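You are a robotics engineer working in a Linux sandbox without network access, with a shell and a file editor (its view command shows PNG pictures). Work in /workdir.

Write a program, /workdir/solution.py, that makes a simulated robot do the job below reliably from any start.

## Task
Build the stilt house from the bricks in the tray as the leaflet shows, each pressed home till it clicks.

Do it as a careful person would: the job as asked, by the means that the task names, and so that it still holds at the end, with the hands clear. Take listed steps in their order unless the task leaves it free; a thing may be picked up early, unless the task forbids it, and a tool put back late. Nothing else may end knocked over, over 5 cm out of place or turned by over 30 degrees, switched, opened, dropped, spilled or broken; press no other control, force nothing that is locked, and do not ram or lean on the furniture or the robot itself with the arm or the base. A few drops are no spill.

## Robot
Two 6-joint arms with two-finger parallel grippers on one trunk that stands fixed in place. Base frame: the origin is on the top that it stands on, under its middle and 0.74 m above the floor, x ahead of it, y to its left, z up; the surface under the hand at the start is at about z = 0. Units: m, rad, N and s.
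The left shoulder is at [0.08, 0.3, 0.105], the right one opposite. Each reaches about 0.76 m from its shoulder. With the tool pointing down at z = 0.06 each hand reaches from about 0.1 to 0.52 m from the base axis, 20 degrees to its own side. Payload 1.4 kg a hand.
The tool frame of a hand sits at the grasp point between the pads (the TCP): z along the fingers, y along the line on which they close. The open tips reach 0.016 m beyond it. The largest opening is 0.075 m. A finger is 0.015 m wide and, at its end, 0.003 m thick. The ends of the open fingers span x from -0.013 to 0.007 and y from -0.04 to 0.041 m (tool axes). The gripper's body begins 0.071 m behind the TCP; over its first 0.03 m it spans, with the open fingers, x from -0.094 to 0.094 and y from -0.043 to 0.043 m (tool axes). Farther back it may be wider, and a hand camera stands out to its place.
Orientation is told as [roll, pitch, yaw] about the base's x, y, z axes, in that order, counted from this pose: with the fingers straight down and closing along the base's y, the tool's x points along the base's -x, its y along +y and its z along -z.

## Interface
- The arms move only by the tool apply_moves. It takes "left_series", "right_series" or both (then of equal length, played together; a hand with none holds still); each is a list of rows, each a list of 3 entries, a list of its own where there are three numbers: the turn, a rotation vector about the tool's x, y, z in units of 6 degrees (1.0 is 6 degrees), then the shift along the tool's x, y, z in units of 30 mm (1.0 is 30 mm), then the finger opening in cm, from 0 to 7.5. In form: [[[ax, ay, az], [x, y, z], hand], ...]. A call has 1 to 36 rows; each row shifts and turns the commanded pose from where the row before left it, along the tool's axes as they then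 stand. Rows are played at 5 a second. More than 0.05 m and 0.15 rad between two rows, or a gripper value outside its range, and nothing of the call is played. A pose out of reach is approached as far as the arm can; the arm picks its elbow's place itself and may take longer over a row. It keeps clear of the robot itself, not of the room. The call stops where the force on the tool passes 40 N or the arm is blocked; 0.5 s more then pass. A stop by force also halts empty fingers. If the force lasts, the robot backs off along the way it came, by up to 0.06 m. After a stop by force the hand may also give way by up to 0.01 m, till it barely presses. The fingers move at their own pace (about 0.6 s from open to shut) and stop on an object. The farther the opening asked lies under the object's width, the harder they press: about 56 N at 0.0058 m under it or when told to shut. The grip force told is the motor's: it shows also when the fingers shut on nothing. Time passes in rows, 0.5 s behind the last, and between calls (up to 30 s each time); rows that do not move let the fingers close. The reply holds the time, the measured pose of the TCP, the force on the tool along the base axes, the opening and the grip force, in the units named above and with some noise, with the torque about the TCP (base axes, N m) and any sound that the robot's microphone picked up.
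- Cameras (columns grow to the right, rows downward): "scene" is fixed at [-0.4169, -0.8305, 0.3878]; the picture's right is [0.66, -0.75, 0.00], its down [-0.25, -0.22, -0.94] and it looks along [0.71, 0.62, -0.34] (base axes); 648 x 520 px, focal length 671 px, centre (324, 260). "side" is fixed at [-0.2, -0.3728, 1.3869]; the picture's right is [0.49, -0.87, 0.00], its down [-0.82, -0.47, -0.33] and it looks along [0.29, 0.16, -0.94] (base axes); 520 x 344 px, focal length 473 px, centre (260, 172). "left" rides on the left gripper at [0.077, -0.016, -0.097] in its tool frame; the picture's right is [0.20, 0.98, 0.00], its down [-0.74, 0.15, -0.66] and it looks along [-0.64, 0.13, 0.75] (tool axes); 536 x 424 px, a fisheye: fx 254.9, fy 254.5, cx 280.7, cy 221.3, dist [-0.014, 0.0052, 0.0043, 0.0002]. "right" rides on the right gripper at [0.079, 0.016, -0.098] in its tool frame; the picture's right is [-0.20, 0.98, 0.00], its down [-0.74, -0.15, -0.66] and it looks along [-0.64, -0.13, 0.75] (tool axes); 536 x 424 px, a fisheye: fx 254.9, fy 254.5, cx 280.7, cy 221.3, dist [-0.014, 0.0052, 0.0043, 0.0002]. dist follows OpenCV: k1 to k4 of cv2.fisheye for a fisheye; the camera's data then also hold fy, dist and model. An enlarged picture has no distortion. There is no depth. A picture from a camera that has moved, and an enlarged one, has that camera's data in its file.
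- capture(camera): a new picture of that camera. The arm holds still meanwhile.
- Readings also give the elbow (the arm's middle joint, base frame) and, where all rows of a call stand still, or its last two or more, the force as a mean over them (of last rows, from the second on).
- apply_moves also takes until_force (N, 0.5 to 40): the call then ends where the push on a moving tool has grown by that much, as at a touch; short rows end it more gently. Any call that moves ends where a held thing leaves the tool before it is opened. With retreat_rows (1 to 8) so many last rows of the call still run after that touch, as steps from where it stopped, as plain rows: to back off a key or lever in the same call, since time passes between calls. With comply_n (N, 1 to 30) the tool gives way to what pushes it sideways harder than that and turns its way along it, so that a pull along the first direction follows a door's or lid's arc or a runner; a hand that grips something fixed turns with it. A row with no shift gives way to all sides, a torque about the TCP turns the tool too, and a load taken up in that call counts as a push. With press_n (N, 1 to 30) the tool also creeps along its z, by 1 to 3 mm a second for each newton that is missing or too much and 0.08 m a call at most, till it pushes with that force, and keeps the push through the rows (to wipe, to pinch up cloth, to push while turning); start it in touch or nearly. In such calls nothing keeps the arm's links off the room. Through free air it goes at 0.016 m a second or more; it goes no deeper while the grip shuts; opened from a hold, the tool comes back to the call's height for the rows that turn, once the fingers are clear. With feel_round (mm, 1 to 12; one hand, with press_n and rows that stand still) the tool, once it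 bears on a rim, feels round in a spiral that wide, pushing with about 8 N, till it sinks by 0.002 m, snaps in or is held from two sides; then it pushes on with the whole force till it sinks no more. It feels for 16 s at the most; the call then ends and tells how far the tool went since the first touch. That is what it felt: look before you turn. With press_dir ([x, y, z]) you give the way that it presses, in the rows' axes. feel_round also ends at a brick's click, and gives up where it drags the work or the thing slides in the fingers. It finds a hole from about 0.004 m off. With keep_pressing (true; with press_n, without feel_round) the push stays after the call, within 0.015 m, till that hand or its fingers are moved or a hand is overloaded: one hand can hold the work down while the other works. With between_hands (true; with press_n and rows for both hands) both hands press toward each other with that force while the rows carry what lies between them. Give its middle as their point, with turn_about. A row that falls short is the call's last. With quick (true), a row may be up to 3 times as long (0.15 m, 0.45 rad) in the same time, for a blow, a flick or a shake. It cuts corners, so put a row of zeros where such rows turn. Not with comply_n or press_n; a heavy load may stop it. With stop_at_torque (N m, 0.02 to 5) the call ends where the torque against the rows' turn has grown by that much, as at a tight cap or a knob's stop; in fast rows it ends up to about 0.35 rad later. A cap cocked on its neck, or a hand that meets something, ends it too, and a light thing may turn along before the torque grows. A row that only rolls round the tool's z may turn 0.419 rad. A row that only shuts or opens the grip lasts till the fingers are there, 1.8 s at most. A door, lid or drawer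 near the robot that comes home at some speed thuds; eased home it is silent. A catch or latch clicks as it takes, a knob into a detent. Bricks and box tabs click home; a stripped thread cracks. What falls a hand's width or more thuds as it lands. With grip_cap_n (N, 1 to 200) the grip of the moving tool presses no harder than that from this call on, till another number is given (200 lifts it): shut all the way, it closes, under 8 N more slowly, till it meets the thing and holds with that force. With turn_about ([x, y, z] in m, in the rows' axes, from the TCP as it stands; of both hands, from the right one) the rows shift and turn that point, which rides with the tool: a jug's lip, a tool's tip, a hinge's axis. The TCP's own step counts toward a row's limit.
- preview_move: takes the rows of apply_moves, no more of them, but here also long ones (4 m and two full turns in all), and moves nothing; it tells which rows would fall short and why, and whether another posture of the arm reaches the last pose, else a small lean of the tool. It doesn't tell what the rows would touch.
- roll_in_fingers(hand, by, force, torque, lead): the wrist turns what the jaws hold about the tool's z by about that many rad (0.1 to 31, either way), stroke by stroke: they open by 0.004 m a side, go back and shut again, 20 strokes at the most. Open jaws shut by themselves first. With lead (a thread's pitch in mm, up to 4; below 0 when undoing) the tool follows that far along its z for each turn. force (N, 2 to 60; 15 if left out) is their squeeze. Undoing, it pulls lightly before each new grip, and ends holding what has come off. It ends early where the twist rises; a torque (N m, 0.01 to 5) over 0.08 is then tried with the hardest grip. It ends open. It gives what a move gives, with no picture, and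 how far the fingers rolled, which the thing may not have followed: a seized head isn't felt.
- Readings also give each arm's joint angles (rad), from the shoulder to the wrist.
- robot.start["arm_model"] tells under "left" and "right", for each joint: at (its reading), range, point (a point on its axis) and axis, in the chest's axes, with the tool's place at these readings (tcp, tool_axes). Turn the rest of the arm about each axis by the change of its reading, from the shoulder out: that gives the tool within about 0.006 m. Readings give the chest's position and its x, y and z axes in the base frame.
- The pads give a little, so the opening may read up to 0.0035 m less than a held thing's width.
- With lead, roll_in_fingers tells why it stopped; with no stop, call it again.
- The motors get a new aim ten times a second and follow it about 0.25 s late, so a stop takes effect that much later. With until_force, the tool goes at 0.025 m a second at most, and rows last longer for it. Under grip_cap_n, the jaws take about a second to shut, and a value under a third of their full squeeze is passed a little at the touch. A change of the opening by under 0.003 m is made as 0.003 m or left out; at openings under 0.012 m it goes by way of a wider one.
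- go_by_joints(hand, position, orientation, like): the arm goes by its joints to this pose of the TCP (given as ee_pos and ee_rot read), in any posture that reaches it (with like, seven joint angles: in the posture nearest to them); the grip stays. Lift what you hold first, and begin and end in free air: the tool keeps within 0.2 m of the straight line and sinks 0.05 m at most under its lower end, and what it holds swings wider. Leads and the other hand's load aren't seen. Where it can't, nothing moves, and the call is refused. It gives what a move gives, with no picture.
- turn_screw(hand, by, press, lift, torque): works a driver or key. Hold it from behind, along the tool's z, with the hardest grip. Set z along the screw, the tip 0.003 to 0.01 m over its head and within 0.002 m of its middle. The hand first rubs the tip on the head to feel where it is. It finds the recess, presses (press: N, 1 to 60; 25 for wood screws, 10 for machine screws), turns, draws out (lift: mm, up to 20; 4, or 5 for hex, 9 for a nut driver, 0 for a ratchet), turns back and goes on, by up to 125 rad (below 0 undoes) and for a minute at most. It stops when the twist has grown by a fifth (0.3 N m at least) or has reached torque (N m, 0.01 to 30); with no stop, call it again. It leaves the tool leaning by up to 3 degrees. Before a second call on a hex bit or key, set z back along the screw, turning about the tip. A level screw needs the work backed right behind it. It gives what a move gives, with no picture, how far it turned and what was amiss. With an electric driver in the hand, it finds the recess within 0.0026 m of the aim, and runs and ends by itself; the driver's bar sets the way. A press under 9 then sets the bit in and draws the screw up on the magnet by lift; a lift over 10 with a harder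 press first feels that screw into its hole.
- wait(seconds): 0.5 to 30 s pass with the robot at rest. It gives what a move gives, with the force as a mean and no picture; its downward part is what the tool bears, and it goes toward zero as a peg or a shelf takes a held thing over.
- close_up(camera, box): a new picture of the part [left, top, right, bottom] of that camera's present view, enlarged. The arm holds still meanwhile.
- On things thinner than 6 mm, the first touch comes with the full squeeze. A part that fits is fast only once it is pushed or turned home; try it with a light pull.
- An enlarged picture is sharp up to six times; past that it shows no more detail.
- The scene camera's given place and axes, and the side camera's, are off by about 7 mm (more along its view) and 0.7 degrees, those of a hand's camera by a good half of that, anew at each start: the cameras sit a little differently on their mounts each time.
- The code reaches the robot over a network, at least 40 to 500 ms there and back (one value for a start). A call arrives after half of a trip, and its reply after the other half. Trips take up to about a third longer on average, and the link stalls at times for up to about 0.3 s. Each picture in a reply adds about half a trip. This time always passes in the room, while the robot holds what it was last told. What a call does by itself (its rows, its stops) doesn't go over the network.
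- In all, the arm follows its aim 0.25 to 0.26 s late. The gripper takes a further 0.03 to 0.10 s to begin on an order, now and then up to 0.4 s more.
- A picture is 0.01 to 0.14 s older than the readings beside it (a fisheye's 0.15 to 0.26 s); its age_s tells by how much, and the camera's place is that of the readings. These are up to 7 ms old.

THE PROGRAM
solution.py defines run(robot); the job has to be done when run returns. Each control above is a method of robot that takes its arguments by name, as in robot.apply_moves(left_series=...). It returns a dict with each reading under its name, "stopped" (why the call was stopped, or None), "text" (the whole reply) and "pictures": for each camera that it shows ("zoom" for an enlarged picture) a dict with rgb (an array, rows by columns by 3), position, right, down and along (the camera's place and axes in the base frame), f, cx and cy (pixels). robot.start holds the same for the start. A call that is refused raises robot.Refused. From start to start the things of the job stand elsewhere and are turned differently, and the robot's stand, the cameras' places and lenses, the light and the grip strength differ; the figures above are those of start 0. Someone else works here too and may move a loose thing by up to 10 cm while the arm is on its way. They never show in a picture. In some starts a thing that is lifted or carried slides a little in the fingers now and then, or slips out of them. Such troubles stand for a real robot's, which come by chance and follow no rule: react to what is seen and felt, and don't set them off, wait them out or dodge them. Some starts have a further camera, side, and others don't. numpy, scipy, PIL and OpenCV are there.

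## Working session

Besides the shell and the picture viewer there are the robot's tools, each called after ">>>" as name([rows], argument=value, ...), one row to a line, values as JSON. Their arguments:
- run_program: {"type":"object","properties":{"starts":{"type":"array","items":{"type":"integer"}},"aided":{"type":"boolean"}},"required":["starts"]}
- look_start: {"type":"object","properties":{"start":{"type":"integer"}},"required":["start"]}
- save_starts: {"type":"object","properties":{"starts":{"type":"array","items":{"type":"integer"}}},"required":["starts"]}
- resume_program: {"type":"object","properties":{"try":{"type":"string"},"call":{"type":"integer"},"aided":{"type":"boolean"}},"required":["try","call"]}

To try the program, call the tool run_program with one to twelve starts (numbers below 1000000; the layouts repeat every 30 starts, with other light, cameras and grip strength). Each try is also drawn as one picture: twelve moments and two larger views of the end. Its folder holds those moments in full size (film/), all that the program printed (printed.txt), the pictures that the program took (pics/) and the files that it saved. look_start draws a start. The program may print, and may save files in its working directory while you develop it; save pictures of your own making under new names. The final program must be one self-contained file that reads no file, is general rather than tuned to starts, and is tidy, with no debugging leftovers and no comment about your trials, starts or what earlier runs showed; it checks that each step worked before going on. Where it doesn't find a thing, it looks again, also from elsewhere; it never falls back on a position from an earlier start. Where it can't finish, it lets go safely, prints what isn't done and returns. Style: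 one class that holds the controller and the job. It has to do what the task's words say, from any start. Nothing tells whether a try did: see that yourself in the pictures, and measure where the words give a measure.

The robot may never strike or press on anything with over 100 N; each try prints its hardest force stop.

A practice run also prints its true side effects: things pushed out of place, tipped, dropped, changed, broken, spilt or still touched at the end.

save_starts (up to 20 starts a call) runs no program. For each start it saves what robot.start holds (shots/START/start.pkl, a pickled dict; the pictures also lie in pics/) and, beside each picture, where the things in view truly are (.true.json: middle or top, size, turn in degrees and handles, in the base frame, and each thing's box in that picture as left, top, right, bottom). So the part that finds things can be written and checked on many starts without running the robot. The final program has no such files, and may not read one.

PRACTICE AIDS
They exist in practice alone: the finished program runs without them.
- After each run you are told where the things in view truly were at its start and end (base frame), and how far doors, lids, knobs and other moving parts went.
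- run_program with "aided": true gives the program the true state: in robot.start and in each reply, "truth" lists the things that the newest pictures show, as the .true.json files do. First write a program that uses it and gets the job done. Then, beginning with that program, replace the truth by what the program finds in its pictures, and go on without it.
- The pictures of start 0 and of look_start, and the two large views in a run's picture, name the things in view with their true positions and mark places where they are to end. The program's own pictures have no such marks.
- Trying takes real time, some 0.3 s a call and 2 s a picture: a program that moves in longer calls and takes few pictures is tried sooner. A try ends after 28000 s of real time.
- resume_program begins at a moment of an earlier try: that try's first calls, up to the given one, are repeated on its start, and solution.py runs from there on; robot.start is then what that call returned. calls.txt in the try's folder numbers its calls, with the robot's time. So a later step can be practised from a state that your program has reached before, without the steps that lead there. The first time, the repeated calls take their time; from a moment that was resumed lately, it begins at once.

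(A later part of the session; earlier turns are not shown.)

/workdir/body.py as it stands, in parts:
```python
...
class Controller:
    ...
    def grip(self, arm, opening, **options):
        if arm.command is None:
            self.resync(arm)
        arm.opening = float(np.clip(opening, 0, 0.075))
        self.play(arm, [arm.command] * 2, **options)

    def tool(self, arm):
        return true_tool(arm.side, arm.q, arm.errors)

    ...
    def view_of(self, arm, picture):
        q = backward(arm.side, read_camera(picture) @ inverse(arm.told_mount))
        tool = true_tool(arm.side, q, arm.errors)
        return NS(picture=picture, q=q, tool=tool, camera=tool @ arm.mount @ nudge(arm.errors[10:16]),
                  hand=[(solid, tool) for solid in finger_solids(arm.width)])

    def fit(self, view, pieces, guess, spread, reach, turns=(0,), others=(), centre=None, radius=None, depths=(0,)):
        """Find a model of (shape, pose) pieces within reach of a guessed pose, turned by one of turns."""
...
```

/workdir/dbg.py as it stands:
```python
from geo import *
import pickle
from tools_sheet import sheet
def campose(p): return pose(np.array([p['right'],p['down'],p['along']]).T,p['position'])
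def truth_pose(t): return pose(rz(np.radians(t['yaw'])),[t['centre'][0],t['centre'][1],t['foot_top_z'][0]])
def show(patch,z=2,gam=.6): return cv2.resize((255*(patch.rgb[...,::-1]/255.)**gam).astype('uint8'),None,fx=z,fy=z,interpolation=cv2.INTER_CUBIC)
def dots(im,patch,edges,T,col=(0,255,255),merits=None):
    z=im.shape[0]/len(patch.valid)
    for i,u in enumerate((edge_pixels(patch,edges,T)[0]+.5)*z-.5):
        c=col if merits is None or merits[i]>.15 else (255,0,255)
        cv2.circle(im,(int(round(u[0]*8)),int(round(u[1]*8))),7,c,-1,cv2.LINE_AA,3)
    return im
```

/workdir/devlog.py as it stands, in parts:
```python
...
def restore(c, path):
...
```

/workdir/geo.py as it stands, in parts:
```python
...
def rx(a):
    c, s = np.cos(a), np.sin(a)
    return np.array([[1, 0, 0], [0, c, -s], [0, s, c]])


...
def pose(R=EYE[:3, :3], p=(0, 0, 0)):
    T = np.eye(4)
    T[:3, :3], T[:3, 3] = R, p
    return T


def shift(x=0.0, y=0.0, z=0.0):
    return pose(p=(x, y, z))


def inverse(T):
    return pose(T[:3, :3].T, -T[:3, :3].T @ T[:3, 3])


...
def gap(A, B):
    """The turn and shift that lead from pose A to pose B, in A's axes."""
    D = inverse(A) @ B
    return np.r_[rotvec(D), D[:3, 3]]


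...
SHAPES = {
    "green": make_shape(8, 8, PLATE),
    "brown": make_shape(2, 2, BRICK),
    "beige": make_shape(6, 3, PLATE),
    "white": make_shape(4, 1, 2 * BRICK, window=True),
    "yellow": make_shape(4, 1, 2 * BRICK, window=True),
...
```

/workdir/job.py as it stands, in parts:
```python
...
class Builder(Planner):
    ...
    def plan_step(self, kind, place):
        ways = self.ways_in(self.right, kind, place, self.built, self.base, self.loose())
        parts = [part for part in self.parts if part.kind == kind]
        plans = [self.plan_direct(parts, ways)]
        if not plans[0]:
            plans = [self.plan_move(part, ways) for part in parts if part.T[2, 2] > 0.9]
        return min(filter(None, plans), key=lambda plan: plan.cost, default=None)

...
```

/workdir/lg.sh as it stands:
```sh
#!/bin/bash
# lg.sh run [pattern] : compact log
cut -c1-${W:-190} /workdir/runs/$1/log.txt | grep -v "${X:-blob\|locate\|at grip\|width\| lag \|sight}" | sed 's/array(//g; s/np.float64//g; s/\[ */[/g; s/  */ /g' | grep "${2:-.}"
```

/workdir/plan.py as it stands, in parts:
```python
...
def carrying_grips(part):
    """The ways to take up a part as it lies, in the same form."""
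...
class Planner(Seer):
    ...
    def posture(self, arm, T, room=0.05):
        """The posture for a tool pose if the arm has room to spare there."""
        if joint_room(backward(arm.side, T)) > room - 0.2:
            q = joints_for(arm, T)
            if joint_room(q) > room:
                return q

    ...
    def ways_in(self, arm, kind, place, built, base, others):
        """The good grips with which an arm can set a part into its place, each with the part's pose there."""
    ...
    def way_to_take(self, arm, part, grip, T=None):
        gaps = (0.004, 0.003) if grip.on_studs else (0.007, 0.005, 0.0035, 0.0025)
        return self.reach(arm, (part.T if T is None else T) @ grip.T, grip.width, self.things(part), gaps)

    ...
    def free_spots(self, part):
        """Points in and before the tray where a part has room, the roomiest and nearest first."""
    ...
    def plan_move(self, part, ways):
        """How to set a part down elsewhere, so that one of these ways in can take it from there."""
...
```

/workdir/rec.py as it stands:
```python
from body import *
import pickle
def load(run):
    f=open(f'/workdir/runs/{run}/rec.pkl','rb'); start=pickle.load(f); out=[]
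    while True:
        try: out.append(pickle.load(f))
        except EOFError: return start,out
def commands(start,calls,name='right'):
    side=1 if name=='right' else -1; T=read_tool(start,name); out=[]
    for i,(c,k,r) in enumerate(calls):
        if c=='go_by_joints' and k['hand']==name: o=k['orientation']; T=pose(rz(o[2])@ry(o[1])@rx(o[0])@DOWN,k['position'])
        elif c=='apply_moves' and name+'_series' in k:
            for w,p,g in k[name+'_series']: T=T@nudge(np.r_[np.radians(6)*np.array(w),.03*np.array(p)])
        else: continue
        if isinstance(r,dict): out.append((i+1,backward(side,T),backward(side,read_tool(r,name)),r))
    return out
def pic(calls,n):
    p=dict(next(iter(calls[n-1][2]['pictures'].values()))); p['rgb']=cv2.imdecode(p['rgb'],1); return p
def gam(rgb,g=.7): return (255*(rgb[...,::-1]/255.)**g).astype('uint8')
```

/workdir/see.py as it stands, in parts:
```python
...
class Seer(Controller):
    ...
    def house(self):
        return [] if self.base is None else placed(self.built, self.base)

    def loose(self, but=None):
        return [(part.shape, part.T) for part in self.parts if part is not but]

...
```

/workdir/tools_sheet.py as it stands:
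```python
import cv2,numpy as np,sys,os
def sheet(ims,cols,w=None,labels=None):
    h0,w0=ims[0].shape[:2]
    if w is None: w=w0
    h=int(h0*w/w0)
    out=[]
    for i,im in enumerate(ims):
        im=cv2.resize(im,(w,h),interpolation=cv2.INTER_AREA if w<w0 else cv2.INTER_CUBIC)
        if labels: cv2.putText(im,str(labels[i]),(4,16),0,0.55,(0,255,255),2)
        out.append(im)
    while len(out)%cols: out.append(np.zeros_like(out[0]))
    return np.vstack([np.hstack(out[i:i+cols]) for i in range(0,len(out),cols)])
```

View /workdir/v/a.jpg

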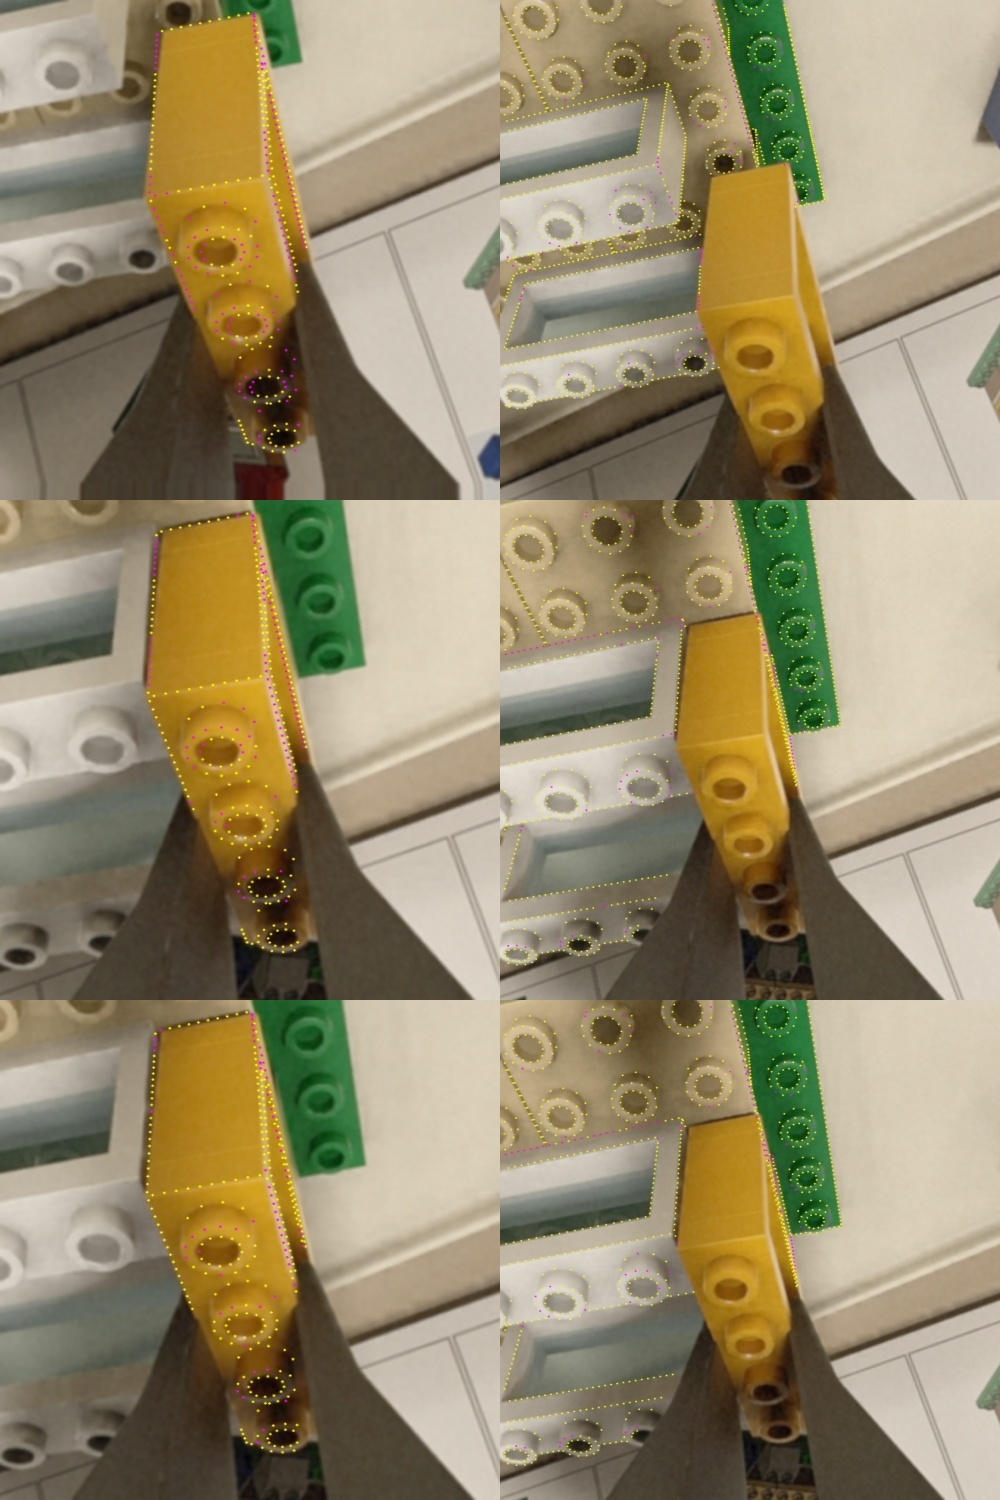

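```bash
cd /workdir && cat > t25.py <<'E'
from rec import *; from job import *; import devlog,glob,sys
from dbg import *
np.set_printoptions(precision=1,suppress=True,linewidth=220)
run='016_start8'; s,calls=load(run); ims=[]
for st,ns in((217,(231,243)),(250,(262,271)),(280,(291,300,311,323)),(346,(359,374))):
    c=devlog.restore(Builder.__new__(Builder),f'runs/{run}/state_{st}.pkl'); a=c.right
    kind,place=HOUSE[len(c.built)-1]; plan=c.plan_step(kind,place); taken=inverse(plan.grip.T); S=SHAPES[kind]
    for n in ns:
        a.width=calls[n-2][2]['right_width']; v=c.view_of(a,pic(calls,n)); res=[]
        for roll in(-.04,-.02,0,.02,.04):
          for dz in (-.002,0,.002):
            g=v.tool@shift(z=dz)@shift(z=.01)@pose(rx(roll))@shift(z=-.01)
            f=c.fit(v,[(S,taken)],g,(.03,.1,.02,.01,.002,.01),.004,others=c.house()); res.append((f.score,gap(v.tool,f.T)*1e3,f))
        res.sort(key=lambda r:-r[0]); print(kind,n,'w %.1f'%(a.width*1e3),*['%.2f %s'%r[:2] for r in res[:1]+res[4:5]+res[9:10]])
        f=res[0][2]
        if n in(291,311,359): ims.append(cv2.resize(dots(show(f.patch,2),f.patch,f.edges,f.T,merits=f.merits),(520,520),interpolation=cv2.INTER_AREA))
cv2.imwrite('v/a.jpg',np.hstack(ims))
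E
python3 t25.py
```

```text
white 231 w 14.7 0.49 [ 8.2 -5.3 -4.1 -2.1 -0.3 -0.1] 0.49 [ 7.  -5.1 -3.8 -2.2 -0.3 -0. ] 0.49 [ 6.5 -5.1 -3.8 -2.1 -0.3 -0.1]
white 243 w 14.5 0.49 [ 4.9 -5.9 -5.3 -2.2 -0.4 -0. ] 0.49 [ 5.5 -6.1 -5.4 -2.2 -0.4 -0. ] 0.49 [ 4.2 -5.9 -5.4 -2.2 -0.4 -0. ]
white 262 w 14.7 0.49 [-11.4  -8.8  -2.   -0.9  -0.6  -1. ] 0.49 [-12.4  -9.   -1.9  -0.9  -0.6  -0.9] 0.49 [-13.6  -8.4  -1.4  -1.   -0.7  -0.9]
white 271 w 14.5 0.48 [-11.5  -5.8  -1.6  -1.1  -0.7  -0.8] 0.47 [-9.4 -6.4 -1.8 -1.1 -0.7 -0.8] 0.47 [-10.1  -5.7  -1.8  -1.1  -0.7  -0.8]
yellow 291 w 15.0 0.55 [-36.7   6.6   8.2   1.3  -0.9  -0.5] 0.55 [-36.    6.5   8.2   1.3  -0.9  -0.5] 0.54 [-34.5   6.7   8.5   1.3  -0.9  -0.5]
yellow 300 w 14.7 0.55 [-32.2   6.1   7.2   1.1  -0.9  -0.2] 0.55 [-30.8   6.2   7.2   1.1  -0.9  -0.2] 0.55 [-29.9   6.1   7.    1.1  -0.9  -0.2]
yellow 311 w 14.7 0.56 [-23.3   5.8   5.6   1.1  -0.8  -0.3] 0.56 [-22.6   5.7   5.5   1.1  -0.8  -0.3] 0.56 [-22.5   5.7   5.5   1.1  -0.8  -0.3]
yellow 323 w 14.5 0.56 [ 9.3 10.  -2.3  1.  -0.5 -0.5] 0.56 [ 8.9  9.8 -2.3  1.  -0.5 -0.5] 0.55 [ 9.5  9.6 -2.7  0.9 -0.5 -0.5]
yellow 359 w 14.7 0.54 [-1.2 -5.9  2.2  1.  -0.6 -1.3] 0.54 [-1.3 -5.9  2.1  1.  -0.6 -1.2] 0.54 [-3.1 -6.3  1.5  1.  -0.6 -1.2]
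yellow 374 w 14.5 0.57 [ 1.  -7.7 -4.5  0.9 -0.6 -1.1] 0.56 [ 1.3 -7.5 -4.   0.9 -0.6 -1.1] 0.54 [-5.8 -0.3 -1.6  1.5 -0.5 -1.9]
```

View /workdir/v/a.jpg

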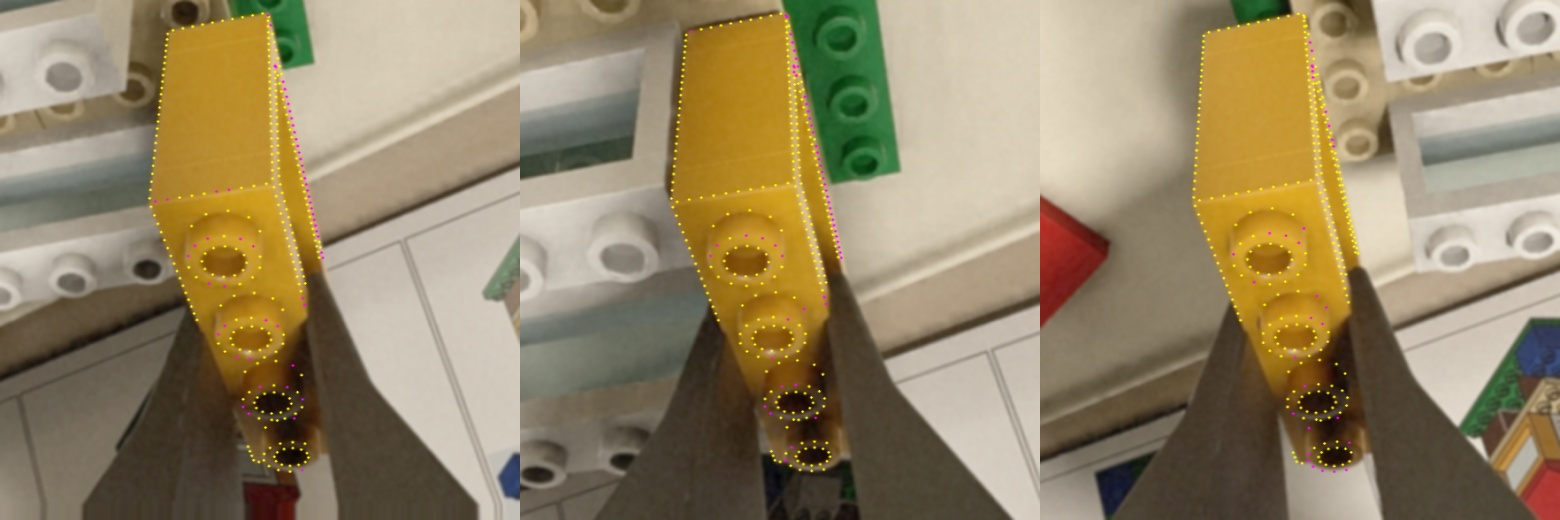

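```bash
cd /workdir && cat > t26.py <<'E'
from rec import *; from job import *; import devlog,glob,sys,time
np.set_printoptions(precision=1,suppress=True,linewidth=220)
for run in('015_start8','015_start0','015_start5'):
    st=max(int(f.split('_')[-1][:-4]) for f in glob.glob(f'runs/{run}/state_*'))
    c=devlog.restore(Builder.__new__(Builder),f'runs/{run}/state_{st}.pkl')
    kind,place=HOUSE[len(c.built)-1]; print(run,kind,[(p.kind,(p.T[:3,3]*1e3).round(),p.T[2,2].round(2)) for p in c.parts], c.left.errors*1e3)
    ways=c.ways_in(c.right,kind,place,c.built,c.base,c.loose()); print(' ways',[round(w.cost,1) for w in ways])
    for part in c.parts:
        if part.kind!=kind: continue
        for arm in c.arms:
            gs=carrying_grips(part); print('  ',arm.name,len(gs),sum(c.posture(arm,part.T@g.T) is not None for g in gs),sum(bool(c.way_to_take(arm,part,g)) for g in gs))
        t=time.time(); print('  spots',len(c.free_spots(part)),c.plan_move(part,ways) is not None,time.time()-t)
E
python3 t26.py; cat t18.py
```

```text
015_start8 red [('red', array([367., 135.,  -2.]), np.float64(1.0)), ('black', array([  85., -591.,    1.]), np.float64(1.0)), ('grey', array([ 256., -420.,    5.]), np.float64(1.0)), ('blue', array([ 448., -124.,    3.]), np.float64(1.0))] [-24.8  -1.5   1.4 -43.6 -58.1 -55.1   0.7   1.8  20.5  13.4  -5.1  -0.3  -0.3   0.    0.    0.1  -2.9 -13.    0.1   4.6  -1.7  -1. ]
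 ways [np.float64(1.1), np.float64(1.5), np.float64(2.0)]
   right 96 17 0
   left 96 53 0
  spots 323 False 0.33911561965942383
015_start0 beige [('red', array([307., -30.,   0.]), np.float64(1.0)), ('blue', array([225., 128.,  -0.]), np.float64(1.0)), ('yellow', array([252., 207.,  -3.]), np.float64(1.0)), ('beige', array([345.,  94.,  -0.]), np.float64(1.0)), ('white', array([195.,  55.,   5.]), np.float64(1.0)), ('black', array([  72., -536.,    2.]), np.float64(1.0)), ('grey', array([ 371., -525.,    6.]), np.float64(1.0)), ('white', array([ 196., -362.,    6.]), np.float64(1.0)), ('yellow', array([375., -12.,   1.]), np.float64(1.0)), ('red', array([ 368., -370.,    6.]), np.float64(1.0))] [ 18.5  -4.1   0.9  -9.1  26.9 -98.7   1.5   1.9  21.1  13.9  -2.2  -0.    1.8  -0.1   0.    0.1  -4.7  -7.9  -0.   -5.9   3.6   0.8]
 ways [np.float64(4.7), np.float64(4.7)]
   right 84 22 0
   left 84 63 0
  spots 119 False 0.33124303817749023
015_start5 white [('white', array([146., 407.,  32.]), np.float64(0.0)), ('yellow', array([381., 133.,  -3.]), np.float64(1.0)), ('red', array([366., -97.,   3.]), np.float64(1.0)), ('yellow', array([285.,  49.,   2.]), np.float64(1.0)), ('beige', array([383., 412.,  24.]), np.float64(-0.0)), ('red', array([ 365., -446.,    5.]), np.float64(1.0)), ('black', array([ 122., -567.,    1.]), np.float64(1.0)), ('grey', array([ 235., -425.,    5.]), np.float64(1.0)), ('blue', array([432., -90.,   2.]), np.float64(1.0)), ('white', array([  14., -103.,    0.]), np.float64(1.0))] [ 15.5  -4.6  -6.4 -44.5  24.8  -8.2   1.2   1.   19.5  14.   -2.5  -2.3  -1.1  -0.1  -0.    0.1  -5.5 -10.4  -0.   -9.4  -5.1  -0.6]
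 ways [np.float64(1.0), np.float64(1.0), np.float64(1.4), np.float64(1.4), np.float64(1.7), np.float64(1.7), np.float64(1.7), np.float64(1.7), np.float64(2.1), np.float64(2.1)]
   right 36 0 0
   left 36 27 27
  spots 379 False 4.203036546707153
   right 72 56 51
   left 72 32 28
  spots 379 True 0.8023378849029541
from plan import *; from lay import layout; from dbg import truth_pose
import pickle,time,sys
np.set_printoptions(precision=2,suppress=True,linewidth=200)
def world(n,C=Planner):
    c=C(NS(start=pickle.load(open(f'shots/{n}/start.pkl','rb')))); L=layout(n)
    for t in L:
        k=t['name'].split()[0]
        if k=='green': c.base=truth_pose(t)
        else:
            S=SHAPES[k]; T=truth_pose(t)
            if t['tilt']>5: T=pose(rz(np.radians(t['yaw'])),(*t['centre'][:2],0))@S.rests[2]
            c.parts.append(NS(kind=k,shape=S,T=T,score=1))
    # tray from the parts that stand in it
    P=np.vstack([apply(T,s.corners) for s,T in c.loose()+c.house() if T[2,3]>.002 and T[2,2]>.9]); Q=np.vstack([apply(T,s.corners) for s,T in c.loose() if T[2,3]<.002]+[np.array([[9,9,9.]])])
    a=np.radians(45 if n==24 else 0); R=rz(a); l=P@R; q=Q@R; best=None
    for x in np.arange(l[:,0].max()-TRAY_HALF[0]+.003,l[:,0].min()+TRAY_HALF[0],.002):
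        for y in np.arange(l[:,1].max()-TRAY_HALF[1]+.003,l[:,1].min()+TRAY_HALF[1],.002):
            m=min((TRAY_HALF-np.abs(l[:,:2]-(x,y))).min(),(np.abs(q[:,:2]-(x,y))-TRAY_HALF).max(1).min())
            if best is None or m>best[0]: best=(m,x,y)
    c.tray=pose(R)@shift(*best[1:]); c.margin=best[0]; return c
if __name__=='__main__':
  for n in map(int,sys.argv[1:]):
    c=world(n); t=time.process_time(); c.choose_front(); out=[]
    for kind,place in HOUSE:
        for _ in range(3):
            ways=c.ways_in(c.right,kind,place,c.built,c.base,c.loose()); parts=[p for p in c.parts if p.kind==kind]
            if not ways: out.append('NOWAY'); ways=c.ways_in(c.right,kind,place,c.built,c.base,[])
            d=c.plan_direct(parts,ways)
            if d: out.append('%s %.1f'%(kind[:3],d.cost)); c.parts=[p for p in c.parts if p is not d.part]; break
            m=min(filter(None,(c.plan_move(p,ways) for p in parts if p.T[2,2]>.9)),key=lambda m:m.cost,default=None)
            if not m: out.append(kind.upper()+'!'); break
            out.append(m.arm.name[0].upper()+'>'); m.part.T=m.spot
        c.built.append((SHAPES[kind],place))
    print(n,'%.0fs m%.0f f%.0f'%(time.process_time()-t,c.margin*1e3,np.degrees(heading(c.base))),' '.join(out),flush=True)
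```

```bash
cd /workdir && X=zzz ./lg.sh 016_start8 | awk '$1>=173 && $1<=196' | cut -c1-170; X=zzz ./lg.sh 016_start8 "at grip\|width" | cut -c1-100 | tr '\n' ';' | sed 's/;\([^;]*width\)/ \1/g' | tr ';' '\n'
```

```text
 173 416 11 inspect 0.59 0.57 [1.82 -1.63 -1.44 0.13 -0.03 0.3 ] house [-0.58 -0.13 -0.8 0.36]
 173 416 12 SET beige True ['click']
 173 416 12 STEP 6
 173 416 12 PLAN beige ('right', 'direct', [377.98, -99.38]), (5.9), 'lean 0')
 176 422 12 locate 0.57 [1.18 -0.08 -3.84 0.03 -0.32 1.21]
 178 425 12 locate 0.57 [1.14 0.04 -6.67 0.95 -0.27 -0.53]
 180 429 12 lag F [2.14 0.78 5.15 -2.52 1.69 3.09] was [2.91 15.69 16.67 -15.92 12.43 10.03] run [29. 35. 35. -70. 40. 52.]
 180 429 12 at grip [-1.28 3.47 0.97 0.24 1.16 1.41]
 182 433 12 lag F [0.14 1.13 -1.29 0.75 2.02 -0.99] was [4.19 16.16 19.76 -17.43 13.45 11.88] run [29. 35. 35. -70. 40. 52.]
 182 433 12 at grip [0.93 1.86 -1.13 0.12 -0.33 0.04]
 183 434 12 width 46.2 of 41.2 55.0
 184 436 12 TROUBLE the beige part isn't between the fingers None
 185 438 12 PLAN beige ('right', 'direct', [378.95, -99.97]), (5.9), 'lean 0')
 188 439 12 locate 0.57 [1.04 -0.06 -1.84 0.65 -0.28 0.42]
 190 442 13 locate 0.58 [0.9 -0.22 3.3 -0.26 1.09 -0.3 ]
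 192 446 13 lag F [0.02 2.72 -2.95 2.13 -2.44 1.32] was [4.27 16.84 18.99 -16.99 14.66 11.28] run [29. 35. 35. -70. 40. 52.]
 192 446 13 at grip [-2.99 -0.53 1.31 -0.42 0.2 0.35]
 193 448 13 width 40.0 of 41.2 55.2
 196 455 13 measure 0.56 0.56 off [-7.56 -7.75 1.09 -4.36 -5.6 28.71] slid [-4.65 0.35 -0.36 -0.01] house [-1.93 0.18 1.24 -0.48]
 7 173 1 at grip [-0.62 1.3 -0.43 -2.33 2.66 0.05]
 9 177 1 at grip [-2.32 -0.08 -3.37 -0.45 0.09 0.93]  10 178 1 width 30.6 of 31.6 55.1
 38 219 3 at grip [-3.28 4.85 3.36 1.83 -0.1 0.49]  39 221 3 width 30.8 of 31.6 55.0
 70 265 5 at grip [-0.8 3.54 3.01 1.3 0.28 0.88]  71 266 5 width 30.6 of 31.6 55.0
 108 320 7 at grip [-0.18 -4.78 -2.93 -0.5 0.53 -2.97]
 110 323 7 at grip [2.56 0.14 -3.04 0.65 -1.75 0.3 ]  111 325 7 width 30.8 of 31.6 54.7
 148 379 10 at grip [12.53 10.32 0.2 1.55 -2.03 1.97]
 150 382 10 at grip [2.32 3.76 -2.53 0.22 0. 1.74]
 152 386 10 at grip [0.61 -1.12 -0.26 -0.16 0.18 0.25]  153 388 10 width 46.7 of 47.6 55.0
 180 429 12 at grip [-1.28 3.47 0.97 0.24 1.16 1.41]
 182 433 12 at grip [0.93 1.86 -1.13 0.12 -0.33 0.04]  183 434 12 width 46.2 of 41.2 55.0
 192 446 13 at grip [-2.99 -0.53 1.31 -0.42 0.2 0.35]  193 448 13 width 40.0 of 41.2 55.2
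 225 496 16 at grip [2.55 3.26 2.25 1.72 0.16 -3.36]
 227 500 16 at grip [0.93 1. 3.37 -0.43 -0.41 -0.48]  228 501 16 width 14.7 of 15.6 54.6
 258 548 18 at grip [-1.1 1.4 1.33 0.38 -0.78 -0.03]  259 550 18 width 14.7 of 15.6 55.8
 287 591 20 at grip [3.98 11.73 1.54 1.36 -0.82 1.04]  288 593 20 width 15.0 of 15.6 55.4
 353 689 24 at grip [-1.35 0.78 3.49 2.34 -0.31 1.04]
 355 693 24 at grip [1.87 3.18 -3.23 0.84 0.22 -0.34]  356 694 24 width 14.7 of 15.6 55.0
 390 748 26 at grip [-8.08 1.8 -2.85 -0.47 1.67 -0.65]  391 750 26 width 62.8 of 63.6 55.0
```

```bash
cd /workdir && X=zzz ./lg.sh 016_start8 " lag " | awk '$1<150' | cut -c1-170
```

```text
 7 173 1 lag F [0.66 13.18 -15.4 2.72 -1.35 0.23] was [-5. 9. 17. -7. -11. -10.] run [-37. 39. 48. -86. -40. -60.]
 9 177 1 lag F [-1.36 1.74 1.88 -5.3 -1.66 -4.74] was [-4.61 16.91 7.76 -5.37 -11.81 -9.86] run [-37. 39. 48. -86. -40. -60.]
 15 189 2 lag F [-8.45 -0.92 3.95 -1.76 -3.6 -5.6 ] was [10. 17.95 8.89 -8.55 14. 15. ] run [26. 33. 37. -70. 40. 49.]
 19 193 2 lag T [1.83 7.16 -11.28 4.92 2.54 -1.3 ] was [4.93 17.4 11.26 -9.6 11.84 11.64] run [26. 35. 34. -70. 40. 49.]
 22 197 2 lag T [0.57 -2.2 3.2 -2.9 -1.79 -1.73] was [5.85 20.98 5.62 -7.14 13.11 10.99] run [26. 35. 35. -70. 40. 49.]
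 38 219 3 lag F [-3.12 1.62 0.31 4.01 1.01 0.26] was [-5.42 19.88 7.22 -8.59 -12.81 -12.71] run [-27. 36. 33. -68. -40. -50.]
 44 230 3 lag F [-1.16 -3.62 5.82 -5.59 -0.48 -0.07] was [6.13 20.85 7.41 -6.18 12.22 10.13] run [28. 35. 39. -73. 40. 51.]
 48 234 3 lag T [-2.4 -2.48 2.35 -5.02 2.09 0.78] was [5.44 18.68 10.9 -9.54 11.93 10.08] run [28. 37. 36. -73. 40. 51.]
 51 239 4 lag T [1.9 -1.03 -0.37 -5.82 2.69 4.6 ] was [4.24 17.44 12.07 -12.05 12.98 10.47] run [28. 36. 36. -73. 40. 51.]
 54 243 4 lag T [1.26 -2.41 3.12 -2.81 -0.21 0.15] was [5.19 16.92 11.89 -14.96 14.32 12.77] run [28. 37. 36. -73. 40. 51.]
 70 265 5 lag F [-0.55 0.51 3.79 -0.65 1.11 2.02] was [-7.3 15.72 13.45 -16.36 -12.2 -12.55] run [-29. 32. 38. -69. -41. -52.]
 76 276 5 lag F [-2.85 -2.61 -3.35 8.44 -2.09 -0.93] was [5.82 16.02 15.72 -16.75 14.22 12.85] run [25. 42. 43. -84. 41. 48.]
 80 280 5 lag T [-1.55 -4.44 5.19 -9.55 1.26 -2.01] was [4.11 14.45 13.71 -11.68 12.96 12.29] run [25. 43. 41. -84. 41. 48.]
 83 285 6 lag T [-2.06 0.45 -0.58 -5.35 -0.23 1.91] was [3.33 12.23 16.3 -16.46 13.59 11.29] run [25. 43. 41. -85. 41. 48.]
 86 289 6 lag T [0.99 4.82 -5.7 1.88 -0.71 1.34] was [2.3 12.46 16.01 -19.14 13.48 12.24] run [25. 43. 41. -84. 41. 48.]
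 94 300 6 lag T [1.13 3.95 -4.68 4.41 0.25 1.09] was [2.8 14.86 13.16 -18.2 13.13 12.91] run [25. 43. 41. -84. 41. 48.]
 108 320 7 lag F [2.21 -4.47 -3.56 4.17 3.05 -1.29] was [3.37 -22. 10.82 -15.99 13.25 13.46] run [31. -29. 141. -111. 42. 54.]
 110 323 7 lag F [-1.3 -6.79 14.25 -5.96 1.79 -4.11] was [4.69 -24.68 8.69 -13.49 15.08 12.68] run [31. -29. 141. -111. 42. 54.]
 116 335 7 lag F [1.29 -4.55 -5.79 5.92 -2.27 2.18] was [3.91 16.84 17.24 -17.06 16.15 10.22] run [28. 43. 47. -90. 41. 51.]
 120 339 8 lag T [-4.49 -7.9 8.27 -12.8 -6.22 -2.74] was [4.69 14.11 13.76 -13.51 14.79 11.53] run [28. 45. 46. -91. 41. 51.]
 123 344 8 lag T [-0.02 -0.36 0.28 -4.28 3.5 2.26] was [2.44 10.17 17.9 -19.91 11.68 10.16] run [28. 46. 46. -91. 41. 51.]
 126 348 8 lag T [-2.02 1.35 -1.39 -0.03 -2.18 -1.2 ] was [2.43 9.99 18.04 -22.05 13.43 11.29] run [28. 45. 46. -91. 41. 51.]
 134 358 9 lag T [2.98 0.12 -0.13 -0.37 0.19 -1.34] was [1.42 10.66 17.34 -22.06 12.34 10.7 ] run [28. 46. 46. -91. 41. 51.]
 148 379 10 lag F [-0.23 7.74 -3.12 12.07 1.07 0.02] was [-7.63 10.72 17.28 -22.25 -11.53 -11.34] run [-27. 34. 32. -66. -40. -50.]
```

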